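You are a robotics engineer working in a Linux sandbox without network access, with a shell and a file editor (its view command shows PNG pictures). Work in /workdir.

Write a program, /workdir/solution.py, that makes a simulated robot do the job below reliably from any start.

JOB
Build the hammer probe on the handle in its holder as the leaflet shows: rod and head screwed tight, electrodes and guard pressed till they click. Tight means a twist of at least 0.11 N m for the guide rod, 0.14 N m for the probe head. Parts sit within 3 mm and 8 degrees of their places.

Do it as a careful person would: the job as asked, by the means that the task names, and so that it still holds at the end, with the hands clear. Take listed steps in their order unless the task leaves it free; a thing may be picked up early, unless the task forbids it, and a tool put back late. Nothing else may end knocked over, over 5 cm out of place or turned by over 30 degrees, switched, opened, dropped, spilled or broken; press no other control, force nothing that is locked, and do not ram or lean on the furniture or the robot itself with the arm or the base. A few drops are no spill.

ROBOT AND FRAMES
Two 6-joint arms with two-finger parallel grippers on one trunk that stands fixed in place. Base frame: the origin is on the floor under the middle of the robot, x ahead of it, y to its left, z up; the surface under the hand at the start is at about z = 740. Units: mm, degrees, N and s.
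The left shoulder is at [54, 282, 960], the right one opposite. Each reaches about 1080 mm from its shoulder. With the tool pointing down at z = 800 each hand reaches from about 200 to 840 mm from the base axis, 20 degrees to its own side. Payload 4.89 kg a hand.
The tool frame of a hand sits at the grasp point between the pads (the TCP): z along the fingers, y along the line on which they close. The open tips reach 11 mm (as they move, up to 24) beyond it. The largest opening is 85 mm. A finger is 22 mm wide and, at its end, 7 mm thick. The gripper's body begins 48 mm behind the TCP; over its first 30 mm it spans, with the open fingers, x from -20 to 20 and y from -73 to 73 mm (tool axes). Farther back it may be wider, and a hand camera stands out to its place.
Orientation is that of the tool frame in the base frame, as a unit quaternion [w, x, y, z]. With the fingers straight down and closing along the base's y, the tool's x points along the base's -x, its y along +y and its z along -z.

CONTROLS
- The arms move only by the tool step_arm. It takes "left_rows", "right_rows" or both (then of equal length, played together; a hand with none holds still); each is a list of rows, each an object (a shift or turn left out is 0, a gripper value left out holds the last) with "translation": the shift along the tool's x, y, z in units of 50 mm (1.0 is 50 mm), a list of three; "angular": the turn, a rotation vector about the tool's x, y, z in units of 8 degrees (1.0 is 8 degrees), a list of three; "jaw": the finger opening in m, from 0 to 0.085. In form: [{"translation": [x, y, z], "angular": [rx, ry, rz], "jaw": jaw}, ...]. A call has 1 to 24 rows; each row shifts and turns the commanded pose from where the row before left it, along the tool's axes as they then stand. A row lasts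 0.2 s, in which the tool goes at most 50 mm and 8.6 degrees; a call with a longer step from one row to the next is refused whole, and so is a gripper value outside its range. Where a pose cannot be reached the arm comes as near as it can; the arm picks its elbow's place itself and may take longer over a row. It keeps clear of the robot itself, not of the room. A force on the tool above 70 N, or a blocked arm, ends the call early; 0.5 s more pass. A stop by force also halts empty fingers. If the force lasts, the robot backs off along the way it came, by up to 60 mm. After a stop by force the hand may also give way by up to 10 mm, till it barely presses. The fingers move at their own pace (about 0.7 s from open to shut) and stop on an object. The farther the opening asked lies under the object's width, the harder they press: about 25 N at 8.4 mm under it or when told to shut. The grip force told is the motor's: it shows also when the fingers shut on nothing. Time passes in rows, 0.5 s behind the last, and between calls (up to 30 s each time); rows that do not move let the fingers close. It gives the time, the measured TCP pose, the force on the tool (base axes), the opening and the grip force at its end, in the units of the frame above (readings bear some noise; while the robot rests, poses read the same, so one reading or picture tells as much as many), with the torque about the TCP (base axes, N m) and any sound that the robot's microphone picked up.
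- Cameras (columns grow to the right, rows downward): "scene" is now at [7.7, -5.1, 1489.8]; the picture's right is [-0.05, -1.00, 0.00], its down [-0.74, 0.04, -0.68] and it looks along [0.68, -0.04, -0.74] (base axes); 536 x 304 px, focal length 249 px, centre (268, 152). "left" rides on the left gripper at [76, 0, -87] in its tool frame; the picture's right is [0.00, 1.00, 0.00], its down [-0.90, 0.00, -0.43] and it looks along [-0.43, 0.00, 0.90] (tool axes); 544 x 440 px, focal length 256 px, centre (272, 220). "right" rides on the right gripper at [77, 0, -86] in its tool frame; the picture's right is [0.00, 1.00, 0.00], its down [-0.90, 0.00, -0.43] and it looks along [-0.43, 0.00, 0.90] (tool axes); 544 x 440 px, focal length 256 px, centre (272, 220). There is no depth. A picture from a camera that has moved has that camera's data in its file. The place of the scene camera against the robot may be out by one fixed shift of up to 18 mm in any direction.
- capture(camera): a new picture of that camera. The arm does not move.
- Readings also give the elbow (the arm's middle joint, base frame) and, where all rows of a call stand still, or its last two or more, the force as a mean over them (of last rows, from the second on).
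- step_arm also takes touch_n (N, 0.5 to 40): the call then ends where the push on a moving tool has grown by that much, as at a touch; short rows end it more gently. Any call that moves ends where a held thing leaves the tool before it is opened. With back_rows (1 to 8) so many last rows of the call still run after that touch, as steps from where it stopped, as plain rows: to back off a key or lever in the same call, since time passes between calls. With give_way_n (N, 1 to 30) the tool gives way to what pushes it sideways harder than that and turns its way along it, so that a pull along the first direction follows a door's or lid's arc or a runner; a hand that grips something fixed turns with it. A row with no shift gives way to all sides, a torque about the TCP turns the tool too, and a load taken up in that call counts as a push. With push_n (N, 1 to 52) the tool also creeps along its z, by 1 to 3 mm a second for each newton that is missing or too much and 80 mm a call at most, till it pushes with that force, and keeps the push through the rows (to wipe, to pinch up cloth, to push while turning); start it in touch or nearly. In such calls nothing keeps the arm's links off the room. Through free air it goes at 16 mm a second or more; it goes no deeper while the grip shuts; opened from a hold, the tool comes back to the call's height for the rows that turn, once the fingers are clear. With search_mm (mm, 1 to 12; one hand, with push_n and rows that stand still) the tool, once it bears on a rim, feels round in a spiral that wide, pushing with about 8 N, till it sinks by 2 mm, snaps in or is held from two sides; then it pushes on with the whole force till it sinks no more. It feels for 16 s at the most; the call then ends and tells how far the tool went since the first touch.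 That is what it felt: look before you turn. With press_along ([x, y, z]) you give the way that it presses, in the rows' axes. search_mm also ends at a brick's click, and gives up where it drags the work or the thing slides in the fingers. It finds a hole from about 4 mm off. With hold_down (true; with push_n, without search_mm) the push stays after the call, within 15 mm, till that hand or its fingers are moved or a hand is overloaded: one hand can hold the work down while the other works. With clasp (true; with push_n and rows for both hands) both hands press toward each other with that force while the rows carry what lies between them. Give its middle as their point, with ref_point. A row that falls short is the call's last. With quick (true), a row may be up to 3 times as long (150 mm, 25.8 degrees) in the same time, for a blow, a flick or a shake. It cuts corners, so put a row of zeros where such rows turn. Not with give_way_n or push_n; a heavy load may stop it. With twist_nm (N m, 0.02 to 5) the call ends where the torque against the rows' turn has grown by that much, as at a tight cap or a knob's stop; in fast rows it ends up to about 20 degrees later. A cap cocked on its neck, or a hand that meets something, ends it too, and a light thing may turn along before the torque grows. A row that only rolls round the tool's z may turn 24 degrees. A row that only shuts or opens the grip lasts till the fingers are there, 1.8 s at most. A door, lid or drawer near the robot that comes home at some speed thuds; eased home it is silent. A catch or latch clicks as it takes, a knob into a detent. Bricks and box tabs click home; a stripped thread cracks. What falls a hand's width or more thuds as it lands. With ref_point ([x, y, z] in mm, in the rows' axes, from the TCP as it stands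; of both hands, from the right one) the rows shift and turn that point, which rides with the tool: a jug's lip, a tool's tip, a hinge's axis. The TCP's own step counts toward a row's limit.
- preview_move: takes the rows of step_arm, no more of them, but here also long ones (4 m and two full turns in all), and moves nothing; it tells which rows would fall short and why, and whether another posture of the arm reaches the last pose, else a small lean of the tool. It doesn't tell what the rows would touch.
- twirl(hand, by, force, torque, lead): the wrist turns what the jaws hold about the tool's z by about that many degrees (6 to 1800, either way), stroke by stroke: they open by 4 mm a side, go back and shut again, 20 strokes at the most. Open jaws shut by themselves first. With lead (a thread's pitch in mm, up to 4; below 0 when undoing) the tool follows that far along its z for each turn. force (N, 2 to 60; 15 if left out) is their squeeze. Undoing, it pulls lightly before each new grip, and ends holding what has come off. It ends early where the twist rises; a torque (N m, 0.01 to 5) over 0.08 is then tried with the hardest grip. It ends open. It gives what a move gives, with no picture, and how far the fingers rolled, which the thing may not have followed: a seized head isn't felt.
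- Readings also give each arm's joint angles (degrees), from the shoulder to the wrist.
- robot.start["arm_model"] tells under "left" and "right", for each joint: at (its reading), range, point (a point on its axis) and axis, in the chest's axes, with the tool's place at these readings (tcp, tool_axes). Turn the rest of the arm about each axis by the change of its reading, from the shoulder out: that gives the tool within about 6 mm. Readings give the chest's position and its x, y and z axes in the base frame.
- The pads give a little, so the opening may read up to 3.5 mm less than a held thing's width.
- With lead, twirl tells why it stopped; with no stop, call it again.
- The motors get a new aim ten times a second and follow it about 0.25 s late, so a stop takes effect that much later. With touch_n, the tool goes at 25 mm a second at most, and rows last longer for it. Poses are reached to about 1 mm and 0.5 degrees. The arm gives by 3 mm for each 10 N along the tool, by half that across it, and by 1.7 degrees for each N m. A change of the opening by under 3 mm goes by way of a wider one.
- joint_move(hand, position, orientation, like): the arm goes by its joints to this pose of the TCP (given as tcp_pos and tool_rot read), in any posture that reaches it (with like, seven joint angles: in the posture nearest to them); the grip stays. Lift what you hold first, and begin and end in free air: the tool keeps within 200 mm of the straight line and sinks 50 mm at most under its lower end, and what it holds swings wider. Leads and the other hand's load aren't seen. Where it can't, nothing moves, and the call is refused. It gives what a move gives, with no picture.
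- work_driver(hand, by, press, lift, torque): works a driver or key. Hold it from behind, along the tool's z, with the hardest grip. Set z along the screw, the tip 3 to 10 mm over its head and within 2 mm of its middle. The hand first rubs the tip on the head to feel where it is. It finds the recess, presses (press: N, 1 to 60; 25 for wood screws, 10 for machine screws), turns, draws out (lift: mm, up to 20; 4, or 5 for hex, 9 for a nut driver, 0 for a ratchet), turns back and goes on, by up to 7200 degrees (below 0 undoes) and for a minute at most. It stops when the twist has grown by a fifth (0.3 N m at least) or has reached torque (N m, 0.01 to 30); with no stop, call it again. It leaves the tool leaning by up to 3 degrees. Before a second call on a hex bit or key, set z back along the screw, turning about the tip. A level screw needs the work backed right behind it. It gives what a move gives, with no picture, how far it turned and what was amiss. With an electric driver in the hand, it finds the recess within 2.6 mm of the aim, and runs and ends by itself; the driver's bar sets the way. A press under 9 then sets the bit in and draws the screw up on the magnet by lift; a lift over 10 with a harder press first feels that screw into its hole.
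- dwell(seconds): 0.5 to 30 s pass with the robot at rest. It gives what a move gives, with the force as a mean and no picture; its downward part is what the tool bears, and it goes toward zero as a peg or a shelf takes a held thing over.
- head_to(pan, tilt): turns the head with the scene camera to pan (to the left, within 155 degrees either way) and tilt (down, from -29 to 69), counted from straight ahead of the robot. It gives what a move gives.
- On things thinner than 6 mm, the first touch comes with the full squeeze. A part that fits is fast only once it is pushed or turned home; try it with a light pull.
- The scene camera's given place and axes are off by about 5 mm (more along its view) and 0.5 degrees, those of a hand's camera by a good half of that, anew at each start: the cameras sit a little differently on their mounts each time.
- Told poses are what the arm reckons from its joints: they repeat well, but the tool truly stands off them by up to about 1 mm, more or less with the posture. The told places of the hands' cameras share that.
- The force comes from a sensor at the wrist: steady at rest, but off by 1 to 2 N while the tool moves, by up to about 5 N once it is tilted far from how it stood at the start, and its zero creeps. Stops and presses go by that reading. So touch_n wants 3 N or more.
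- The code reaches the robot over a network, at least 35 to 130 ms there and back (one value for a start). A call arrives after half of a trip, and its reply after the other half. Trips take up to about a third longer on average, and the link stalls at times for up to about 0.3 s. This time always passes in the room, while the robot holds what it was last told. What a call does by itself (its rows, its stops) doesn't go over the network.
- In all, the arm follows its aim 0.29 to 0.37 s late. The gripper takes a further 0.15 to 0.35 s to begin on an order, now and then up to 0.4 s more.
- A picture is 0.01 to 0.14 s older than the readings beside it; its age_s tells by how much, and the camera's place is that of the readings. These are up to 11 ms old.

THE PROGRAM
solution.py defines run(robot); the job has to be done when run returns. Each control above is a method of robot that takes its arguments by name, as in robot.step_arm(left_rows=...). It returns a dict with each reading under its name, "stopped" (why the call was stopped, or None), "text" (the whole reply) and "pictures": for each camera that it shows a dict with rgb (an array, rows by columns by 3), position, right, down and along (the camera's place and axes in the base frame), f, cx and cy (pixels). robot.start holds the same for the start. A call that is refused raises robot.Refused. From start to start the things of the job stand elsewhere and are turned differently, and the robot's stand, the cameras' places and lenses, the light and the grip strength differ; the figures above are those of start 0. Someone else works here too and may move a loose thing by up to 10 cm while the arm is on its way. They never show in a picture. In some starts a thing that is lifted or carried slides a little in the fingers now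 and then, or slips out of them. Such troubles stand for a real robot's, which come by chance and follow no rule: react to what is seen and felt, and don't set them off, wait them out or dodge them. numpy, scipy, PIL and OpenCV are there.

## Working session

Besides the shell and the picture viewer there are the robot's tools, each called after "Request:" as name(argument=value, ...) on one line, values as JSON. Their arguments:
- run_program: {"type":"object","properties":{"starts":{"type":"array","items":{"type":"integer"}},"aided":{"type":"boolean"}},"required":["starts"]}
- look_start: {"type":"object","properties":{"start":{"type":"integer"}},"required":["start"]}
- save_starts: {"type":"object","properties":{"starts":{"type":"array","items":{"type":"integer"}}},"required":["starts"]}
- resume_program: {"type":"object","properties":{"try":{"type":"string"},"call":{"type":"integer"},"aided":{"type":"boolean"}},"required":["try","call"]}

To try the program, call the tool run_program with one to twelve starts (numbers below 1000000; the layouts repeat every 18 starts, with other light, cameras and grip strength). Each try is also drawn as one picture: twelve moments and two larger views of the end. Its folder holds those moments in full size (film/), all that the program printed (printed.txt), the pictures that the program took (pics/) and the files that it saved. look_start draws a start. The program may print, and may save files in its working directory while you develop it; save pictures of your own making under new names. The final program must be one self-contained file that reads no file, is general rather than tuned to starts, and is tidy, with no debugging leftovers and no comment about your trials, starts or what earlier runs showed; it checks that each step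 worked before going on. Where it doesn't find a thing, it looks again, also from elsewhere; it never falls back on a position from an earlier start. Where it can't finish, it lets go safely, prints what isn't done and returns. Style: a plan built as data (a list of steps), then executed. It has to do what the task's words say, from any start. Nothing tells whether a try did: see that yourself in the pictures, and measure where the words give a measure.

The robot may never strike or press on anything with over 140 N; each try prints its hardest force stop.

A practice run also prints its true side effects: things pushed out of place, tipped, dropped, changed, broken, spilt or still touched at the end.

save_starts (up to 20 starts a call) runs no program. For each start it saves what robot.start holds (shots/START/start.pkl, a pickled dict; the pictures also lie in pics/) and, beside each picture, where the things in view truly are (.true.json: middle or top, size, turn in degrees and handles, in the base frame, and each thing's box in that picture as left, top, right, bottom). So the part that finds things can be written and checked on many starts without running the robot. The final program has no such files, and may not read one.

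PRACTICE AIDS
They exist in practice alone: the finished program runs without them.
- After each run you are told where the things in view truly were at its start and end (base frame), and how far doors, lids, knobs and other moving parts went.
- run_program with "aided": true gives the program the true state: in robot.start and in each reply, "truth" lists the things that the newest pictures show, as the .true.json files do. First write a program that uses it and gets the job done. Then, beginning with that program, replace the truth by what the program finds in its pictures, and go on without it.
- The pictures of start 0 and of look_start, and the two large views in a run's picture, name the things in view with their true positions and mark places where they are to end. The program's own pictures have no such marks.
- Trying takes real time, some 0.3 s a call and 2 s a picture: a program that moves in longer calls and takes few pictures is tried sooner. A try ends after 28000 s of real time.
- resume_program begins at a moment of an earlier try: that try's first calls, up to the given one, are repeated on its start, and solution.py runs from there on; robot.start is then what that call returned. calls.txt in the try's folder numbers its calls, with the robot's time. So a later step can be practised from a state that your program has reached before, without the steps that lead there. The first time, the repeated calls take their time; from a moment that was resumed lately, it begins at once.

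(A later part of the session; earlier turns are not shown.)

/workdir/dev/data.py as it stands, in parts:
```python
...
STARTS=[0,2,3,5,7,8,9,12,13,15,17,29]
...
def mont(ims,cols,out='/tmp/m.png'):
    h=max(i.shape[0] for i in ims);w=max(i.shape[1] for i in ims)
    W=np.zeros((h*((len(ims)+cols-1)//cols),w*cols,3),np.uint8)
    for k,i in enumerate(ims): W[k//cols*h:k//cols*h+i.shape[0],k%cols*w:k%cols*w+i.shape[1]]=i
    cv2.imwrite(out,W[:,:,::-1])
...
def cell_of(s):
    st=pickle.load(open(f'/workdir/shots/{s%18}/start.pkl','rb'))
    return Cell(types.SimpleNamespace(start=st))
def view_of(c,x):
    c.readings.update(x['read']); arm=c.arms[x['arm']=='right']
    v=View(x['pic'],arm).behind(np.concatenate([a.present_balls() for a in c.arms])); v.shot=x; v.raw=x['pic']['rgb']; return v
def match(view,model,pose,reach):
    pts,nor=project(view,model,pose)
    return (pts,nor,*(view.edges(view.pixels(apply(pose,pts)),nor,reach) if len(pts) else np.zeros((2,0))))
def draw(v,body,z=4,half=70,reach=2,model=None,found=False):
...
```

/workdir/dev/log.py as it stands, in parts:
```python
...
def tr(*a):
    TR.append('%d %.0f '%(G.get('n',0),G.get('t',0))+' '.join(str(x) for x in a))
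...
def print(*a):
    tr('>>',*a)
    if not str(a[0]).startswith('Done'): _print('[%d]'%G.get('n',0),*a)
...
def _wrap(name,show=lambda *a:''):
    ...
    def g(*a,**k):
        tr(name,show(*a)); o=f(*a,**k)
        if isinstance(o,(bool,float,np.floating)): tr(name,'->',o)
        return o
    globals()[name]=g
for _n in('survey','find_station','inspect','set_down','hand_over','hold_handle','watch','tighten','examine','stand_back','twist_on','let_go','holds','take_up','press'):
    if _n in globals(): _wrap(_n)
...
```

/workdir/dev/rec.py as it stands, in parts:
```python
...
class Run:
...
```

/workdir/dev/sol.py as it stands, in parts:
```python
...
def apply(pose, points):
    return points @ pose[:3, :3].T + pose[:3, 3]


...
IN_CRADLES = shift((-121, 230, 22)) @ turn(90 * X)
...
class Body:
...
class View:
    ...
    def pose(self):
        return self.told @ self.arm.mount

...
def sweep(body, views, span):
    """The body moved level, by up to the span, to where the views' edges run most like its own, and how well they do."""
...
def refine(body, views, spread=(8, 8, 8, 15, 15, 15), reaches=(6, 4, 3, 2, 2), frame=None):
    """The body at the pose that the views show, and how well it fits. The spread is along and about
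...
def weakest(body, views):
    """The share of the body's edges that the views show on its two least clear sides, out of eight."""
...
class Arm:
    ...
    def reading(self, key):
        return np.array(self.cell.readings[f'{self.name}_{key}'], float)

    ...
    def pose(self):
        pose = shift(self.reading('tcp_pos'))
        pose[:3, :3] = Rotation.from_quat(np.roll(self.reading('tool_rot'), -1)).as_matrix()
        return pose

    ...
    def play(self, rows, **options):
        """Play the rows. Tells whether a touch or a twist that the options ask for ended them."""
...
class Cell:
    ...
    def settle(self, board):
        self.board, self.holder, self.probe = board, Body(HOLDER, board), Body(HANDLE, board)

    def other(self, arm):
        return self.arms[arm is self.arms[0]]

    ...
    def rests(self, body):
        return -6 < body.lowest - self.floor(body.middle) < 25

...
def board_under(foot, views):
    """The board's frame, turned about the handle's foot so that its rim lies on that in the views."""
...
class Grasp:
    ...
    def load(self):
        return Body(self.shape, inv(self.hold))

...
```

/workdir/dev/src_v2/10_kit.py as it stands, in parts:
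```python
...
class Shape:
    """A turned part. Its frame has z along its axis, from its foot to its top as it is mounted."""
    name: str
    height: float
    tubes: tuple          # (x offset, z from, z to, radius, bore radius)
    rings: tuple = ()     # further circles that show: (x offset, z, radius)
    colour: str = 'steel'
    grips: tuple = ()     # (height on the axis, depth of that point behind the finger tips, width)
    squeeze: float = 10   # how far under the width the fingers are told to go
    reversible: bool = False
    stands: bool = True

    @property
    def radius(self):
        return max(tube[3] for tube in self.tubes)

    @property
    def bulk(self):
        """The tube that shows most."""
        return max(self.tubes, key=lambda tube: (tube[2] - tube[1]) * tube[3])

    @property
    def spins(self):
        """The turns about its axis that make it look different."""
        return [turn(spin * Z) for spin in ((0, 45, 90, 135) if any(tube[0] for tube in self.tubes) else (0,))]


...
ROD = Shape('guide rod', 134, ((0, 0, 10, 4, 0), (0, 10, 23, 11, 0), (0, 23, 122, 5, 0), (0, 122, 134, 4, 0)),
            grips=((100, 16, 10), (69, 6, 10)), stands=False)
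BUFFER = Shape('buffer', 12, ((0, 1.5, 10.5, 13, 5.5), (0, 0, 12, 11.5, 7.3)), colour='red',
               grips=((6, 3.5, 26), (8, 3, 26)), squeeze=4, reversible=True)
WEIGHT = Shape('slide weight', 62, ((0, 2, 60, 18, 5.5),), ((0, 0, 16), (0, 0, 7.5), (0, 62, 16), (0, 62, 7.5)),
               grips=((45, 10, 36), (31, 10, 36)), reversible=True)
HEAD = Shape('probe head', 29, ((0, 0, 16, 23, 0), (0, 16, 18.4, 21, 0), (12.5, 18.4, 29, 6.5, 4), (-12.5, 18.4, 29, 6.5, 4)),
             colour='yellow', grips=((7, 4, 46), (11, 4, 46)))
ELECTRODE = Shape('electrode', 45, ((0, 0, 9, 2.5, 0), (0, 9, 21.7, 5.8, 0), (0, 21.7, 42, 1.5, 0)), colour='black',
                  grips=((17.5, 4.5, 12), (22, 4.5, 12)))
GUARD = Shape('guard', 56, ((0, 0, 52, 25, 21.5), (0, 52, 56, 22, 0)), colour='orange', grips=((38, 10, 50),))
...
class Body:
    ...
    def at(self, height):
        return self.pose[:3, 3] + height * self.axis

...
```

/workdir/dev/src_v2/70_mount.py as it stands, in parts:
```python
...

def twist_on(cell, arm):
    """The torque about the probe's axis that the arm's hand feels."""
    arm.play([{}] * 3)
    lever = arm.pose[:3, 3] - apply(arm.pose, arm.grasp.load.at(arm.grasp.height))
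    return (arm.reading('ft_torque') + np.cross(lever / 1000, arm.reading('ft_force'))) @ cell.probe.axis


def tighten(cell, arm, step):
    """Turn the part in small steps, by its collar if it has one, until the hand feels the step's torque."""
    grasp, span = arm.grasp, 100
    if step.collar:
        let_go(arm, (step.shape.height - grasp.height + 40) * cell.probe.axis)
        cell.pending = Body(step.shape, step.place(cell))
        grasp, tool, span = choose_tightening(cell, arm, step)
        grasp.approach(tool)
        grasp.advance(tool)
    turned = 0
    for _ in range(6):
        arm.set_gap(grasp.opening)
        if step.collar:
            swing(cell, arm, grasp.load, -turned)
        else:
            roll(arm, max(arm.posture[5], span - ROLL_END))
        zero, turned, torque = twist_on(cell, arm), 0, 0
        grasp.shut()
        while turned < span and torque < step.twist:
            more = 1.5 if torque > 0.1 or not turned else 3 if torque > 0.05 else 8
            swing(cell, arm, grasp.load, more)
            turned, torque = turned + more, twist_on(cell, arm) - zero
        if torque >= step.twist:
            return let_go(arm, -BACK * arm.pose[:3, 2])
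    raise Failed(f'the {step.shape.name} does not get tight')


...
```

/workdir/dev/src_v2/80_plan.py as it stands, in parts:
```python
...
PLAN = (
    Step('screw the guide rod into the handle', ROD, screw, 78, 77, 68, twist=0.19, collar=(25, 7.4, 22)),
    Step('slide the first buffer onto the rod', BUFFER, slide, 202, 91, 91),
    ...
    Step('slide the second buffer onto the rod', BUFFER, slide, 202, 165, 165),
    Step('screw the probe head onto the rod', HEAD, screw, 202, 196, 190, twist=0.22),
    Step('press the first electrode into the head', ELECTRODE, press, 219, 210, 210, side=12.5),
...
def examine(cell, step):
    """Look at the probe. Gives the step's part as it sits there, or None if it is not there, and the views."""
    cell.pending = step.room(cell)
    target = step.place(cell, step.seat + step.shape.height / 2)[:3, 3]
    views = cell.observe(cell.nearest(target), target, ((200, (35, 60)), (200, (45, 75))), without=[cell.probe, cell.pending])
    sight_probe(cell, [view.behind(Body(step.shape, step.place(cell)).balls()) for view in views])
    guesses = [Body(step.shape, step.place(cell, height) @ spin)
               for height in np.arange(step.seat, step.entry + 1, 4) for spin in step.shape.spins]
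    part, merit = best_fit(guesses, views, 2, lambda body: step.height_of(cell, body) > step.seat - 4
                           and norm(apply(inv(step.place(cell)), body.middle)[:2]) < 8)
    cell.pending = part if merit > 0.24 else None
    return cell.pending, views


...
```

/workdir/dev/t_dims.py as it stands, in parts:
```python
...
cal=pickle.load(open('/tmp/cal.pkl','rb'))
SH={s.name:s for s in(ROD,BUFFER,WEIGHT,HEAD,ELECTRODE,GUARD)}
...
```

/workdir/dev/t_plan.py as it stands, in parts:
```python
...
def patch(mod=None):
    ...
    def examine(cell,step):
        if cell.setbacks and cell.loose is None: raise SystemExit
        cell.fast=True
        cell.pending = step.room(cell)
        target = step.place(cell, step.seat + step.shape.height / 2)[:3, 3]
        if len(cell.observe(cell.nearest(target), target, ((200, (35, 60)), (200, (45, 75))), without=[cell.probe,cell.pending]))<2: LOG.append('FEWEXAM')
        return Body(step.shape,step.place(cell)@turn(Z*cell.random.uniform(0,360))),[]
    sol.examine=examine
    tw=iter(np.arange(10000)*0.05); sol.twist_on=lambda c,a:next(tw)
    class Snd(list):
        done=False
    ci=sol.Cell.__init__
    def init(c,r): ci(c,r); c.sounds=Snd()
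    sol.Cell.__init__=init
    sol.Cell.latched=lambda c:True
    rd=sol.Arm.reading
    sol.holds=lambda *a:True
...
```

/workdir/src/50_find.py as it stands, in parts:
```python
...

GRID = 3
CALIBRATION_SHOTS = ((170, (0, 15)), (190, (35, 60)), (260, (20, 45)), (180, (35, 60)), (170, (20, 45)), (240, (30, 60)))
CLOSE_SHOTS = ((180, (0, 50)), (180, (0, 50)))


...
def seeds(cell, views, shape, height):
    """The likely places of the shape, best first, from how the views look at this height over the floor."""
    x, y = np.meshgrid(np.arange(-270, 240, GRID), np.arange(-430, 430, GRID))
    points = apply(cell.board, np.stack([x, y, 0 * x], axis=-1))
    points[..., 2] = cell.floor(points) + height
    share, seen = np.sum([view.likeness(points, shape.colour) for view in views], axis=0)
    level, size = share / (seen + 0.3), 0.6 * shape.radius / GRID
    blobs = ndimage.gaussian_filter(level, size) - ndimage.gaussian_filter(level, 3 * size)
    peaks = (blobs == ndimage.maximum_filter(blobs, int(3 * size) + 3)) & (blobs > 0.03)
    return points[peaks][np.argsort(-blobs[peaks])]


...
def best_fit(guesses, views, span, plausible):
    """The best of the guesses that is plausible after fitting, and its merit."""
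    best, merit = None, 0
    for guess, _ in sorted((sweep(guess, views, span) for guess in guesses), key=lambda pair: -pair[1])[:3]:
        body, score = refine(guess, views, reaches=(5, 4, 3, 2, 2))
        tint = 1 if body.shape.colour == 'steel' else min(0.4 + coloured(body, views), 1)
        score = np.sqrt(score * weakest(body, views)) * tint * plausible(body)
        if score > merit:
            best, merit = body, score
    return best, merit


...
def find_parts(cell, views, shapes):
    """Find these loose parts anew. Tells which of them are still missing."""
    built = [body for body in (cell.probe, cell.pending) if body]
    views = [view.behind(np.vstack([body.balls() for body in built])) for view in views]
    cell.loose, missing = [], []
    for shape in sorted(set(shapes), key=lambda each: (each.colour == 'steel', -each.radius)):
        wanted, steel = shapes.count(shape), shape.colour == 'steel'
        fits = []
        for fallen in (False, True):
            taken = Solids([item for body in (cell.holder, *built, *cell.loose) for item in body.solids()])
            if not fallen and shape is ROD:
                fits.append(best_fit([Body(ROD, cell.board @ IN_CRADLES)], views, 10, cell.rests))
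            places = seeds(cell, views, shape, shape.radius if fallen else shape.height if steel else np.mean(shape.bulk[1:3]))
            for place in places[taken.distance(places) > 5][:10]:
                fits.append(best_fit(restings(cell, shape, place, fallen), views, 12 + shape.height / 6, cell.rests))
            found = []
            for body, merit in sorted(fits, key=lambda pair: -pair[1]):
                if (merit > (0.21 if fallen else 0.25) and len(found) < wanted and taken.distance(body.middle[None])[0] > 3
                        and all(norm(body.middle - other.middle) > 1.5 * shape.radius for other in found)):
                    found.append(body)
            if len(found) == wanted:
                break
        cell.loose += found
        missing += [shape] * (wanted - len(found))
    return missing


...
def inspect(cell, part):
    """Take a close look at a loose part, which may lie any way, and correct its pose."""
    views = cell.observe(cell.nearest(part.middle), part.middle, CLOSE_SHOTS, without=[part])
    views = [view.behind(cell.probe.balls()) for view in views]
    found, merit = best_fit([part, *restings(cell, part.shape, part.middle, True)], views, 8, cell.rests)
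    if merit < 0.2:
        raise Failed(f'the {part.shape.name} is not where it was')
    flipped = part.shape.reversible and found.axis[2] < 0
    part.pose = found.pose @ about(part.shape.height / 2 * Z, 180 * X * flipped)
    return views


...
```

View /tmp/m.png

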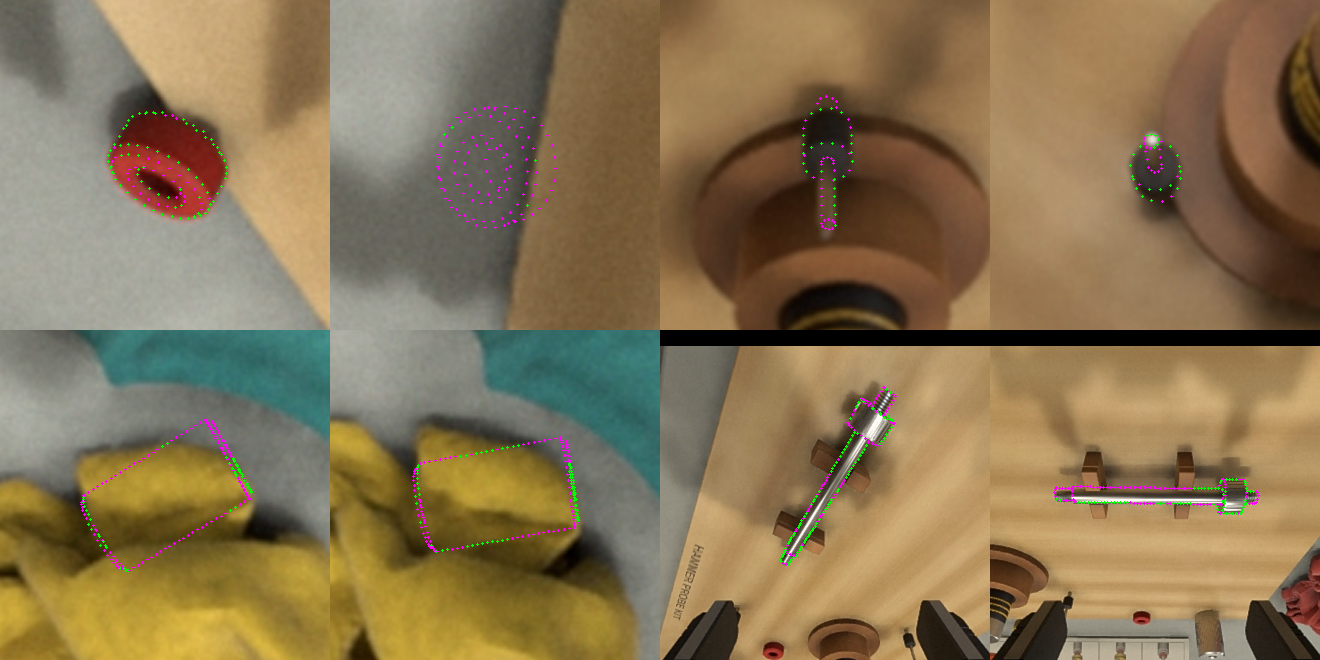

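```bash
cd /workdir && for s in 27 35 24; do echo "== $s"; awk '/ tighten/{c++} c==1' runs/019_start$s/trace.txt | awk '/examine/{exit} {print}' | grep -v "twist_on $" | cut -c1-150 | sed -n '7,70p'; done
```

```text
== 27
110 212    r 14   p [745.2, -129.9, 901.0] F [-3.0, 0.9, 1.6] Tz -0.32 oF [-0.1, -0.3, -1.0] -0.07 gap 40.1 0.1 
111 213    r 3   p [730.9, -106.3, 878.9] F [-3.3, 1.6, 1.5] Tz -0.33 oF [-0.1, -0.3, -1.1] -0.08 gap 40.1 0.0 
112 215    r 9 {'touch_n': 7}  p [717.1, -80.9, 852.6] F [-2.9, 0.5, 1.6] Tz -0.32 oF [-0.6, 0.0, -0.8] -0.04 gap 40.1 0.1 
113 216    r 1   p [717.1, -81.0, 852.7] F [-2.7, 0.5, 1.7] Tz -0.32 oF [-0.3, -0.2, -1.2] -0.06 gap 40.1 0.0 
114 217    r 3   p [717.1, -81.0, 852.7] F [-2.8, 0.2, 1.8] Tz -0.34 oF [-0.2, 0.0, -1.3] -0.08 gap 40.1 0.1 
114 217 twist_on -> -0.3706531646028586
115 219    r 1  jaw 12.0 p [717.0, -81.1, 852.7] F [-3.8, 0.1, 1.5] Tz -0.32 oF [0.3, 0.0, -1.1] -0.04 gap 21.8 36.2 
116 220    r 1   p [716.6, -81.3, 852.7] F [-3.2, 1.2, 1.8] Tz -0.13 oF [0.6, 0.1, -1.2] -0.23 gap 21.8 36.6 
117 221    r 3   p [716.6, -81.3, 852.7] F [-2.9, 1.1, 1.1] Tz -0.13 oF [0.8, -0.2, -1.1] -0.22 gap 21.8 36.6 
117 221 twist_on -> -0.1563211787697128
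117 221 let_go 
118 222    r 1  jaw 40.0 p [716.6, -81.3, 852.7] F [-3.1, 1.2, 1.3] Tz -0.33 oF [0.1, 0.0, -1.3] -0.06 gap 40.1 0.1 
119 224    r 7   p [744.3, -131.6, 901.1] F [-3.1, 2.2, 1.6] Tz -0.29 oF [-0.3, 0.2, -0.9] -0.05 gap 40.1 0.1 
119 224 let_go 
120 225    l 1  jaw 54.0 p [706.9, -58.8, 811.5] F [-0.2, 0.0, -1.1] Tz -0.08 oF [-2.8, 1.7, 1.0] -0.28 gap 53.7 0.0 
121 227    l 7   p [692.4, -2.9, 859.3] F [-0.1, -1.0, -1.4] Tz -0.04 oF [-3.3, 2.0, 0.9] -0.32 gap 53.7 0.0 
== 35
111 220    r 13   p [745.7, 69.4, 901.5] F [2.1, 3.2, -2.3] Tz 0.33 oF [-1.0, 0.6, -0.8] 0.08 gap 40.0 0.1 
112 221    r 3   p [732.3, 92.8, 879.5] F [2.1, 2.9, -2.0] Tz 0.32 oF [-0.5, 0.1, -0.5] 0.1 gap 40.0 0.1 
113 224    r 10 {'touch_n': 7}  p [718.4, 120.3, 853.3] F [2.2, 2.7, -1.9] Tz 0.32 oF [-0.6, -0.5, -1.1] 0.11 gap 40.0 0.1 
114 225    r 1   p [718.4, 120.2, 853.4] F [1.8, 2.7, -2.0] Tz 0.28 oF [-0.8, -0.2, -1.0] 0.1 gap 40.0 0.1 
115 226    r 3   p [718.4, 120.2, 853.4] F [2.2, 2.8, -2.2] Tz 0.33 oF [-0.9, -0.4, -0.9] 0.13 gap 40.0 0.0 
115 226 twist_on -> 0.3706356775881139
116 227    r 1  jaw 12.0 p [717.1, 119.6, 853.2] F [-1.5, 0.8, -1.3] Tz 0.39 oF [0.9, 1.1, -0.3] 0.12 gap 22.0 24.5 
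117 228    r 1   p [716.8, 119.5, 853.2] F [-1.0, 1.6, -2.1] Tz 0.48 oF [1.6, 1.1, -0.1] -0.02 gap 22.0 24.3 
118 229    r 3   p [716.8, 119.5, 853.2] F [-0.8, 1.9, -2.0] Tz 0.48 oF [1.8, 1.1, -0.2] -0.02 gap 22.0 24.0 
118 229 twist_on -> 0.48212760366438995
119 230    r 1   p [716.3, 119.4, 853.2] F [-1.2, 1.7, -1.3] Tz 0.49 oF [1.9, 1.4, -0.3] -0.04 gap 22.0 24.6 
120 231    r 3   p [716.4, 119.3, 853.2] F [-1.7, 1.9, -1.6] Tz 0.47 oF [2.1, 1.4, -0.4] -0.04 gap 22.0 24.5 
120 231 twist_on -> 0.4618368679484581
121 232    r 1   p [715.9, 118.8, 853.3] F [-1.3, 1.8, -1.9] Tz 0.42 oF [2.8, 1.0, -0.5] -0.03 gap 21.6 23.5 
122 234    r 3   p [715.9, 118.8, 853.2] F [-1.9, 1.5, -1.8] Tz 0.37 oF [2.6, 1.0, -0.7] 0.01 gap 21.6 24.2 
122 234 twist_on -> 0.35605455930870034
123 235    r 2   p [714.3, 118.2, 853.3] F [-1.7, 0.0, -0.9] Tz 0.46 oF [2.6, 3.2, -1.0] -0.14 gap 21.6 23.5 
124 236    r 3   p [714.3, 118.3, 853.3] F [-1.7, 0.0, -1.1] Tz 0.44 oF [2.1, 3.2, -1.2] -0.13 gap 21.6 24.2 
124 236 twist_on -> 0.41971333538625816
125 237    r 2   p [712.5, 117.8, 853.4] F [-0.6, -0.3, -1.8] Tz 0.42 oF [1.9, 2.8, -0.8] -0.16 gap 21.6 23.6 
126 238    r 3   p [712.5, 117.8, 853.4] F [-0.8, -0.2, -1.6] Tz 0.46 oF [1.7, 2.9, -0.5] -0.18 gap 21.6 23.8 
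126 238 twist_on -> 0.4507815466908882
127 239    r 1   p [712.2, 117.5, 853.4] F [-1.7, -0.9, -0.9] Tz 0.5 oF [2.5, 2.9, -0.5] -0.24 gap 21.6 23.9 
128 240    r 3   p [712.2, 117.6, 853.4] F [-1.8, -1.1, -1.0] Tz 0.52 oF [2.3, 3.1, -0.4] -0.24 gap 21.6 24.0 
128 240 twist_on -> 0.495915293797461
129 241    r 1   p [711.9, 117.6, 853.1] F [-1.9, -1.1, -1.0] Tz 0.48 oF [2.4, 2.5, -0.3] -0.23 gap 21.6 23.9 
130 242    r 3   p [711.9, 117.6, 853.1] F [-1.4, -0.6, -1.5] Tz 0.41 oF [2.2, 2.3, -0.6] -0.19 gap 21.6 23.5 
130 242 twist_on -> 0.3925418950177747
131 244    r 2   p [709.9, 118.3, 853.1] F [-1.5, 1.2, -1.4] Tz 0.32 oF [2.3, 1.3, -0.7] -0.13 gap 22.0 24.3 
132 245    r 3   p [709.9, 118.3, 853.1] F [-1.4, 0.9, -1.4] Tz 0.31 oF [2.2, 1.4, -0.9] -0.07 gap 22.0 24.1 
132 245 twist_on -> 0.29190827019320437
133 246    r 2   p [708.3, 118.2, 853.1] F [-0.3, 2.1, -1.2] Tz 0.17 oF [1.0, -0.2, -1.0] -0.05 gap 21.6 24.0 
134 247    r 3   p [708.3, 118.2, 853.1] F [0.8, 2.3, -1.2] Tz 0.15 oF [0.5, -0.6, -0.9] -0.04 gap 21.6 24.0 
134 247 twist_on -> 0.15364461019108472
135 249    r 1  jaw 40.0 p [708.6, 118.4, 853.1] F [1.0, 1.8, -1.0] Tz 0.04 oF [0.6, -0.5, -0.9] 0.06 gap 40.0 0.0 
136 250    r 6   p [718.1, 119.6, 853.2] F [1.9, 2.9, -2.7] Tz 0.3 oF [0.1, -1.2, -0.8] 0.04 gap 40.0 0.1 
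137 252    r 3   p [718.1, 119.6, 853.1] F [2.1, 2.7, -2.4] Tz 0.32 oF [0.1, -0.5, -1.0] 0.03 gap 40.0 0.0 
137 252 twist_on -> 0.35836409587547596
138 253    r 1  jaw 12.0 p [717.4, 119.6, 853.5] F [-0.8, -0.1, -1.5] Tz 0.41 oF [2.3, 1.4, -1.0] 0.0 gap 21.6 24.0 
139 254    r 1   p [716.9, 119.2, 853.5] F [0.8, 1.2, -2.3] Tz 0.57 oF [1.9, 1.7, -0.7] -0.18 gap 21.6 24.3 
140 255    r 3   p [716.9, 119.2, 853.5] F [0.9, 1.4, -2.3] Tz 0.6 oF [1.6, 1.3, -0.8] -0.13 gap 21.6 24.1 
140 255 twist_on -> 0.6178546038610394
140 255 let_go 
141 256    r 1  jaw 40.0 p [717.6, 120.3, 853.4] F [1.8, 3.0, -2.4] Tz 0.3 oF [-0.4, -0.1, -0.5] 0.04 gap 40.0 0.0 
142 258    r 7   p [744.9, 69.4, 900.7] F [2.1, 3.2, -2.5] Tz 0.32 oF [-0.9, -0.3, -0.1] 0.08 gap 40.0 0.1 
142 258 let_go 
143 260    l 1  jaw 54.0 p [707.2, 141.2, 812.8] F [0.2, -0.8, -0.6] Tz 0.04 oF [2.2, 3.1, -2.1] 0.33 gap 54.0 0.1 
144 262    l 7   p [692.5, 196.8, 860.6] F [-0.3, -0.2, -1.1] Tz 0.07 oF [2.2, 3.7, -2.4] 0.36 gap 54.0 0.1 
== 24
112 225    r 14   p [748.8, 19.6, 900.1] F [0.6, 0.3, 0.5] Tz 0.1 oF [-0.1, -0.5, -1.1] 0.03 gap 40.0 0.1 
113 227    r 3   p [733.7, 42.4, 878.4] F [1.0, 0.2, 0.5] Tz 0.12 oF [0.4, -1.4, -1.1] 0.03 gap 40.0 0.1 
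114 230    r 10 {'touch_n': 7}  p [718.6, 70.2, 853.0] F [0.9, 0.3, 0.0] Tz 0.13 oF [-0.2, -0.8, -1.2] 0.06 gap 40.0 0.0 
115 230    r 1   p [718.7, 70.0, 853.1] F [1.4, -0.2, -0.2] Tz 0.14 oF [-0.2, -0.7, -1.0] 0.05 gap 40.0 0.0 
116 232    r 3   p [718.7, 70.0, 853.1] F [1.2, -0.2, -0.2] Tz 0.13 oF [0.2, -1.0, -1.3] 0.03 gap 40.0 0.0 
116 232 twist_on -> 0.14334927777071105
117 233    r 1  jaw 12.0 p [718.1, 69.7, 853.1] F [-1.3, -1.6, 0.3] Tz 0.14 oF [1.8, 0.7, -1.2] 0.01 gap 21.7 26.6 
118 234    r 1   p [717.6, 69.4, 852.8] F [-0.4, -1.1, 0.3] Tz 0.22 oF [0.9, 0.8, -1.1] -0.06 gap 21.7 26.9 
119 236    r 3   p [717.6, 69.5, 852.9] F [0.2, -0.6, -0.5] Tz 0.19 oF [1.1, -0.1, -0.9] -0.06 gap 21.7 26.7 
119 236 twist_on -> 0.19100906471776075
120 237    r 2   p [716.6, 68.8, 852.8] F [-1.1, -0.5, 0.0] Tz 0.3 oF [2.1, 1.0, -1.1] -0.09 gap 21.7 26.6 
121 238    r 3   p [716.2, 68.6, 852.8] F [-0.6, -1.0, 0.0] Tz 0.24 oF [1.2, 0.2, -1.0] -0.11 gap 21.7 27.0 
121 238 twist_on -> 0.2289175873474326
122 239    r 1   p [715.6, 68.4, 853.0] F [-0.2, -0.8, 0.5] Tz 0.29 oF [2.1, 1.0, -1.4] -0.14 gap 21.7 26.4 
123 240    r 3   p [715.5, 68.4, 853.0] F [0.3, -0.7, 0.5] Tz 0.33 oF [2.0, 0.7, -1.5] -0.1 gap 21.7 26.7 
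123 240 twist_on -> 0.33013193559702847
124 241    r 1   p [715.2, 68.2, 853.0] F [-0.6, -1.3, 0.4] Tz 0.31 oF [1.6, 0.6, -1.7] -0.14 gap 21.7 27.0 
125 242    r 3   p [715.2, 68.2, 853.0] F [-0.5, -1.2, 0.4] Tz 0.31 oF [1.1, 0.2, -1.4] -0.1 gap 21.7 26.7 
125 242 twist_on -> 0.3003441796156534
126 243    r 1   p [715.1, 68.2, 853.0] F [-1.8, -1.3, 0.3] Tz 0.35 oF [2.0, 0.9, -1.2] -0.08 gap 21.7 27.0 
127 245    r 3   p [715.1, 68.2, 853.0] F [-1.7, -1.4, 0.6] Tz 0.38 oF [2.6, 0.5, -1.4] -0.14 gap 21.7 26.6 
127 245 twist_on -> 0.3545050497873095
127 245 let_go 
128 246    r 1  jaw 40.0 p [715.1, 68.2, 853.1] F [0.9, 0.2, 0.2] Tz 0.12 oF [0.1, -0.1, -1.9] 0.03 gap 40.0 0.0 
129 248    r 7   p [731.1, 13.8, 900.5] F [1.0, -0.1, 0.4] Tz 0.13 oF [-0.4, 0.2, -1.9] 0.06 gap 40.0 0.0 
129 248 let_go 
130 249    l 1  jaw 54.0 p [708.1, 92.3, 812.0] F [0.1, -0.5, -1.6] Tz 0.03 oF [0.5, -0.1, 0.1] 0.07 gap 53.9 0.1 
131 251    l 7   p [693.8, 147.9, 859.8] F [0.4, -1.5, -1.8] Tz 0.01 oF [0.8, -0.4, 0.4] 0.1 gap 53.9 0.1 
```

```bash
cd /workdir && cat > dev/t_twist.py <<'E'
from rec import *
import re,sys
run=sys.argv[1]
for st in map(int,sys.argv[2:]):
    R=Run(run,st); L=open(f'/workdir/runs/{run}_start{st}/trace.txt').read().splitlines()
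    groups=[];cur=None
    for l in L:
        if re.match(r'\d+ \d+ tighten',l): cur=[]; groups.append(cur)
        if 'twist_on ->' in l and cur is not None: cur.append(int(l.split()[0]))
    for g in groups:
        g=sorted(set(g))
        sp=[e for e in R.vis if e[1]=='sight_probe' and e[2]<g[0]][-1]; P=sp[6][2]; ax=P[:3,2]
        out=[];z=None
        for n in g:
            o=R.by[n][3]; h='left' if 'left_rows' in R.by[n][2] else 'right'; t=[]
            for a in(h,'left' if h=='right' else 'right'):
                lever=np.array(o[a+'_tcp_pos'])-P[:3,3]; lever-=ax*(lever@ax)
                t.append((np.array(o[a+'_ft_torque'])+np.cross(lever/1000,o[a+'_ft_force']))@ax)
            t=np.array(t)
            if o[h+'_grip_force']<3: z=t; out.append('|')
            else: out.append('%d/%d'%tuple(np.round((t-z)*(100,-100))))
        print(st,'rod ' if sp[6][1][1]<100 else 'head',' '.join(out))
E
dev/py dev/t_twist.py 019 24 25 26 27 28 29 30 31 32 33 34 35
```

```text
24 rod  | 5/10 9/16 19/16 16/15 21/21
24 head | 15/9 15/12 19/14 18/21 19/17 20/18 19/23 19/22 19/22 24/26
25 rod  | 13/9 11/17 8/21 15/18 19/22
26 rod  | 8/21 1/18 8/25 6/24 21/37
26 head | 15/19 19/24 19/19 16/21 17/25 18/21 18/24 23/30
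27 rod  | 21/15
27 head | 11/12 13/13 13/14 15/10 17/16 18/19 17/15 19/15 19/21 20/21 19/20 19/23 19/21 21/22 22/23
28 rod  | 17/12 15/9 20/10
28 head | 12/15 13/17 16/17 17/22 18/23 18/25 19/27 22/26
29 rod  | 13/4 11/7 19/10
29 head | 12/16 14/16 15/17 17/18 16/20 19/16 18/20 17/16 20/20 19/18 20/17 20/19 22/19
30 rod  | 12/19 13/16 15/17 15/23 18/23 21/26
30 head | 15/16 15/15 17/19 18/20 19/18 19/19 20/20 19/16 22/23
31 rod  | 23/12
31 head | 12/14 10/15 14/19 15/19 16/21 16/23 19/23 19/22 20/21 19/24 19/21 17/21 21/23 21/27 23/20
32 rod  | 15/13 8/14 20/19
32 head | 13/14 14/16 16/17 18/22 19/20 20/20 19/23 20/22 20/30 19/25 21/24 22/20 23/21
33 rod  | 9/13 2/16 24/24
34 rod  | 7/7 12/13 2/3 6/9 17/20 11/14 9/18 11/16 15/22 9/15 15/16 17/24 20/25
35 rod  | 11/19 9/21 -2/16 5/31 8/35 12/42 2/37 -8/24 -22/18 | 26/18
35 head | 15/11 18/10 18/16 19/15 21/14 23/13
```

```bash
cd /workdir && python - <<'E'
def sub(p,*pairs):
    s=open(p).read()
    for a,b in pairs:
        assert s.count(a)==1,(p,a,s.count(a))
        s=s.replace(a,b)
    open(p,'w').write(s)
sub('src/10_kit.py',
('''    reversible: bool = False
''','''    shows: float = 1      # how well its edges show, against those of a bulky part
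    reversible: bool = False
'''),
('''grips=((100, 16, 10), (69, 6, 10)), stands=False)''','''grips=((100, 16, 10), (69, 6, 10)), shows=0.6, stands=False)'''),
('''grips=((17.5, 4.5, 12), (22, 4.5, 12)))''','''grips=((17.5, 4.5, 12), (22, 4.5, 12)), shows=0.6)'''))
sub('src/50_find.py',
('''GRID = 3
''','''GRID = 3
SEEN = 0.19  # the least merit of a fit that is believed
SEARCH_ORDER = (GUARD, HEAD, BUFFER, WEIGHT, ROD, ELECTRODE)  # what may be mistaken for another part comes after it
'''),
('''np.arange(-270, 240, GRID), np.arange(-430, 430, GRID)''','''np.arange(-270, 220, GRID), np.arange(-400, 400, GRID)'''),
('''* tint * plausible(body)''','''/ body.shape.shows * tint * plausible(body)'''),
('''sorted(set(shapes), key=lambda each: (each.colour == 'steel', -each.radius))''','''sorted(set(shapes), key=SEARCH_ORDER.index)'''),
('''merit > (0.21 if fallen else 0.25) and''','''merit > SEEN and'''),
('''    if merit < 0.2:''','''    if merit < SEEN:'''))
sub('src/80_plan.py',('merit > 0.24','merit > SEEN'),('twist=0.19','twist=0.2'))
sub('src/70_mount.py',
('''def twist_on(cell, arm):
    """The torque about the probe's axis that the arm's hand feels."""
    arm.play([{}] * 3)
    lever = arm.pose[:3, 3] - apply(arm.pose, arm.grasp.load.at(arm.grasp.height))
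    return (arm.reading('ft_torque') + np.cross(lever / 1000, arm.reading('ft_force'))) @ cell.probe.axis
''','''def twists(cell, arm):
    """The torques about the probe's axis with which the arm turns the part and the other holds against it."""
    def felt(hand):
        lever = hand.pose[:3, 3] - apply(hand.pose, hand.grasp.load.at(hand.grasp.height))
        return (hand.reading('ft_torque') + np.cross(lever / 1000, hand.reading('ft_force'))) @ cell.probe.axis

    arm.play([{}] * 3)
    return np.array([felt(arm), -felt(cell.other(arm))])
'''),
('''until the hand feels the step's torque."""''','''until both hands feel the step's torque.
    The zero of the turning hand's sensor drifts as it swings, so its reading alone is not believed."""'''),
('''twist_on(cell, arm), 0, 0''','''twists(cell, arm), 0, 0'''),
('''            turned, torque = turned + more, twist_on(cell, arm) - zero
''','''            turning, holding = twists(cell, arm) - zero
            turned, torque = turned + more, min((turning + holding) / 2, holding + 0.04)
'''))
sub('dev/log.py',("'twist_on',","'twists',"),("if isinstance(o,(bool,float,np.floating)): tr(name,'->',o)","if isinstance(o,(bool,float,np.floating)) or name=='twists': tr(name,'->',np.round(o,2))"))
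sub('dev/t_plan.py',("sol.twist_on=lambda c,a:next(tw)","sol.twists=lambda c,a:next(tw)*np.ones(2)"))
sub('dev/t_twist.py',("'twist_on ->' in l","re.search('twist(_on|s) ->',l)"))
E
python dev/build.py dev/log.py dev/few.py; cat dev/fake.py; dev/py dev/t_find.py 2>&1 | tail -30
```

```text
# kinematic stand-in for the robot: checks the planning code offline
import pickle,json,numpy as np,sys
from scipy.spatial.transform import Rotation as Rot
class Fake:
    class Refused(Exception): pass
    def __init__(s,n):
        s.start=pickle.load(open(f'/workdir/shots/{n}/start.pkl','rb')); s.r={k:v for k,v in s.start.items() if k!='pictures'}
        T={}
        for c in('scene','left','right'):
            for t in json.load(open(f'/workdir/shots/{n}/pics/000_{c}.true.json'))['things']: T[(t['name'],tuple(t['centre']))]=t
        s.start['truth']=list(T.values()); s.P={}
        for h in('left','right'):
            P=np.eye(4);P[:3,3]=s.r[h+'_tcp_pos'];P[:3,:3]=Rot.from_quat(np.roll(s.r[h+'_tool_rot'],-1)).as_matrix(); s.P[h]=P
        s.calls=0
    def step_arm(s,left_rows=(),right_rows=(),**k):
        s.calls+=1
        for h,rows in(('left',left_rows),('right',right_rows)):
            assert len(rows)<=24
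            for r in rows:
                t=np.array(r.get('translation',[0,0,0]))*50;a=np.array(r.get('angular',[0,0,0]))*8
                assert np.linalg.norm(t)<=50 and (np.linalg.norm(a)<=8.6 or (abs(a[2])<=24 and not a[:2].any())),(t,a)
                D=np.eye(4);D[:3,3]=t;D[:3,:3]=Rot.from_rotvec(a,degrees=True).as_matrix(); s.P[h]=s.P[h]@D
                if 'jaw' in r: s.r[h+'_finger_gap']=r['jaw']*1000; s.r['t']+=0.7
            s.r['t']+=0.2*len(rows)+0.3
            s.r[h+'_tcp_pos']=s.P[h][:3,3].round(1).tolist(); s.r[h+'_tool_rot']=np.roll(Rot.from_matrix(s.P[h][:3,:3]).as_quat(),1).round(3).tolist()
        return dict(s.r,stopped=None,text='')
    def capture(s,camera):
        pic=dict(s.start['pictures'][camera]); pic['position']=(s.P[camera]@[76.5,0,-86.5,1])[:3]
        return dict(pictures={camera:pic},truth=s.start['truth'],stopped=None,text='')
0 [(1, 0.52), (231, 0.09)] [(6, 0.6), (229, 0.1)] yaw -0.06 0.3s 1.8s  []
     gua 2.0/0.42 hea 2.1/0.47 buf 2.5/0.52 buf 2.7/0.48 wei 2.0/0.47 rod 1.7/0.31 ele 2.5/0.51 ele 3.0/0.48 | false rod 0.00 buf 0.12 wei 0.09 hea 0.05 ele 0.07 gua 0.00
2 [(3, 0.54), (236, 0.1)] [(2, 0.55), (198, 0.11)] yaw -0.12 0.3s 1.7s  []
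     gua 0.6/0.42 hea 1.2/0.37 buf 1.7/0.44 buf 2.0/0.39 wei 0.9/0.44 rod 2.8/0.35 ele 1.5/0.70 ele 2.2/0.60 | false rod 0.00 buf 0.14 wei 0.09 hea 0.05 ele 0.14 gua 0.00
3 [(6, 0.44), (290, 0.24)] [(3, 0.58), (268, 0.14)] yaw 0.03 0.3s 3.7s  []
     gua 1.3/0.41 hea 2.1/0.43 buf 1.0/0.50 buf 1.6/0.48 wei 1.5/0.46 rod 0.8/0.34 ele 1.8/0.56 ele 3.0/0.39 | false rod 0.00 buf 0.10 wei 0.08 hea 0.03 ele 0.07 gua 0.03
5 [(2, 0.53), (256, 0.17)] [(1, 0.58), (180, 0.09)] yaw -0.07 0.4s 2.9s  []
     gua 2.0/0.40 hea 2.6/0.45 buf 1.5/0.52 buf 2.3/0.49 wei 2.7/0.47 rod 0.9/0.36 ele 3.4/0.55 ele 5.2/0.55 | false rod 0.00 buf 0.10 wei 0.12 hea 0.06 ele 0.14 gua 0.02
7 [(4, 0.54), (214, 0.1)] [(1, 0.59), (195, 0.12)] yaw 0.09 0.4s 2.8s  []
     gua 1.8/0.44 hea 1.3/0.45 buf 2.6/0.48 buf 4.1/0.22 wei 0.8/0.51 rod 3.3/0.40 ele 1.2/0.59 ele 2.1/0.43 | false rod 0.00 buf 0.12 wei 0.07 hea 0.04 ele 0.11 gua 0.03
8 [(0, 0.55), (239, 0.22)] [(3, 0.62), (215, 0.21)] yaw 0.14 0.4s 5.7s  []
     gua 1.8/0.48 hea 1.8/0.34 buf 3.9/0.52 buf 2.4/0.49 wei 3.2/0.43 rod 16.4/0.19 ele 2.5/0.47 ele 1.6/0.46 | false rod 0.19 buf 0.10 wei 0.09 hea 0.05 ele 0.05 gua 0.00
9 [(3, 0.42), (269, 0.16)] [(1, 0.57), (281, 0.19)] yaw 0.01 0.4s 2.7s  []
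     gua 1.3/0.43 hea 0.3/0.37 buf 0.4/0.33 buf 1.6/0.23 wei 1.1/0.39 rod 1.5/0.23 ele 1.3/0.47 ele 1.7/0.40 | false rod 0.00 buf 0.08 wei 0.09 hea 0.06 ele 0.08 gua 0.00
12 [(2, 0.49), (131, 0.22)] [(5, 0.56), (144, 0.17)] yaw -0.05 0.4s 4.1s  []
     gua 1.5/0.43 hea 0.8/0.23 buf 1.5/0.43 buf 1.4/0.42 wei 0.9/0.41 rod 3.1/0.30 ele 1.0/0.39 ele 2.1/0.37 | false rod 0.00 buf 0.10 wei 0.11 hea 0.04 ele 0.12 gua 0.02
13 [(4, 0.49), (254, 0.22)] [(4, 0.57), (202, 0.17)] yaw -0.18 0.4s 5.1s  []
     gua 3.7/0.37 hea 1.7/0.24 buf 1.6/0.41 buf 2.1/0.41 wei 1.5/0.32 rod 19.8/0.30 ele 3.6/0.40 ele 3.4/0.29 | false rod 0.30 buf 0.07 wei 0.08 hea 0.04 ele 0.11 gua 0.01
15 [(3, 0.52), (125, 0.16)] [(4, 0.62), (163, 0.24)] yaw 0.12 0.3s 1.8s  []
     gua 1.5/0.46 hea 2.3/0.32 buf 0.7/0.45 buf 1.0/0.45 wei 0.9/0.39 rod 1.5/0.38 ele 1.8/0.40 ele 1.7/0.23 | false rod 0.00 buf 0.13 wei 0.07 hea 0.05 ele 0.09 gua 0.03
17 [(2, 0.45), (221, 0.25)] [(3, 0.57), (234, 0.08)] yaw -0.13 0.3s 2.3s  []
     gua 1.2/0.42 hea 1.4/0.38 buf 1.7/0.46 buf 6.0/0.25 wei 1.1/0.54 rod 1.3/0.27 ele 1.7/0.61 ele 3.7/0.46 | false rod 0.00 buf 0.08 wei 0.05 hea 0.05 ele 0.13 gua 0.03
29 [(6, 0.5), (287, 0.26)] [(2, 0.57), (247, 0.14)] yaw -0.04 0.5s 2.9s  []
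     gua 0.6/0.47 hea 0.9/0.44 buf 0.4/0.49 buf 1.1/0.47 wei 1.3/0.62 rod 1.7/0.27 ele 1.5/0.56 ele 1.4/0.55 | false rod 0.00 buf 0.13 wei 0.09 hea 0.07 ele 0.09 gua 0.02
```

```bash
cd /workdir && cat > dev/t_rod.py <<'E'
from data import *
from t_dims import cal,SH
ims=[]
for s in STARTS:
    d=load(s); c=cell_of(s)
    H=np.array([t for t in d['truth'] if t['name']=='probe handle'][0]['centre'])
    V=[view_of(c,x) for x in d['shots'] if x['tag']=='survey']
    for a in c.arms: a.mount=cal[s,a.name][0]
    c.settle(board_under(np.array([*H[:2],749]),V))
    T=np.array([t for t in d['truth'] if t['name']=='guide rod'][0]['centre'])
    g=Body(ROD,c.board@IN_CRADLES); sw,_=sweep(g,V,10); b,sc=refine(sw,V,reaches=(5,4,3,2,2))
    b2,sc2=refine(g,V,reaches=(5,4,3,2,2))
    print(s,np.round(g.middle-T,1),np.round(sw.middle-T,1),np.round(b.middle-T,1),'%.2f %.2f'%(sc,weakest(b,V)),c.rests(b),'nosweep',np.round(b2.middle-T,1),'%.2f %.2f'%(sc2,weakest(b2,V)))
    if s in(8,13): ims+=[draw(v,b,3,55) for v in V]
mont(ims,4)
E
dev/py dev/t_rod.py
```

```text
0 [0.2 0.1 0. ] [ 0.2 -1.1  0. ] [ 0.5 -0.9 -1.4] 0.31 0.12 True nosweep [ 1.  -1.1 -0.8] 0.36 0.09
2 [0.3 0.3 0. ] [0.3 0.3 0. ] [ 1.2  1.1 -2.3] 0.39 0.12 True nosweep [ 1.2  1.1 -2.3] 0.39 0.12
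3 [-0.1 -0.1  0. ] [-0.1  1.2  0. ] [ 0.   0.4 -0.7] 0.36 0.11 True nosweep [ 0.   0.4 -0.7] 0.36 0.11
5 [0.2 0.1 0. ] [ 0.2 -1.1  0. ] [-0.2 -0.9 -0.2] 0.40 0.11 True nosweep [-0.3 -0.8 -0.2] 0.40 0.12
7 [-0.3 -0.2  0. ] [ 1.  -0.2  0. ] [ 1.7 -0.2 -2.8] 0.38 0.15 True nosweep [ 1.7 -0.3 -2.7] 0.37 0.15
8 [-0.4 -0.3  0. ] [ 0.9 -0.3  0. ] [ 1.8  1.  -8.8] 0.28 0.02 True nosweep [ 0.2  0.  -4.4] 0.31 0.07
9 [-0. -0.  0.] [-0.   1.2  0. ] [ 1.2  0.3 -0.8] 0.27 0.07 True nosweep [ 1.2  0.4 -0.6] 0.27 0.08
12 [0.1 0.1 0. ] [ 1.4 -1.1  0. ] [ 0.5 -0.1 -3. ] 0.34 0.09 True nosweep [ 0.5 -0.  -3.1] 0.34 0.08
13 [0.5 0.4 0. ] [1.8 0.4 0. ] [ 3.7 -0.4  3.1] 0.29 0.04 True nosweep [ 0.4 -0.8 -1.2] 0.27 0.03
15 [-0.3 -0.2  0. ] [ 0.9 -0.2  0. ] [ 0.5 -0.3 -1.4] 0.37 0.14 True nosweep [ 0.5 -0.2 -1.4] 0.36 0.15
17 [0.4 0.3 0. ] [1.6 0.3 0. ] [ 0.6  0.6 -1. ] 0.36 0.07 True nosweep [ 0.5  0.5 -0.6] 0.36 0.08
29 [0.1 0.1 0. ] [0.1 1.3 0. ] [-0.4  0.7 -1.5] 0.36 0.07 True nosweep [-0.4  0.7 -2. ] 0.36 0.07
```

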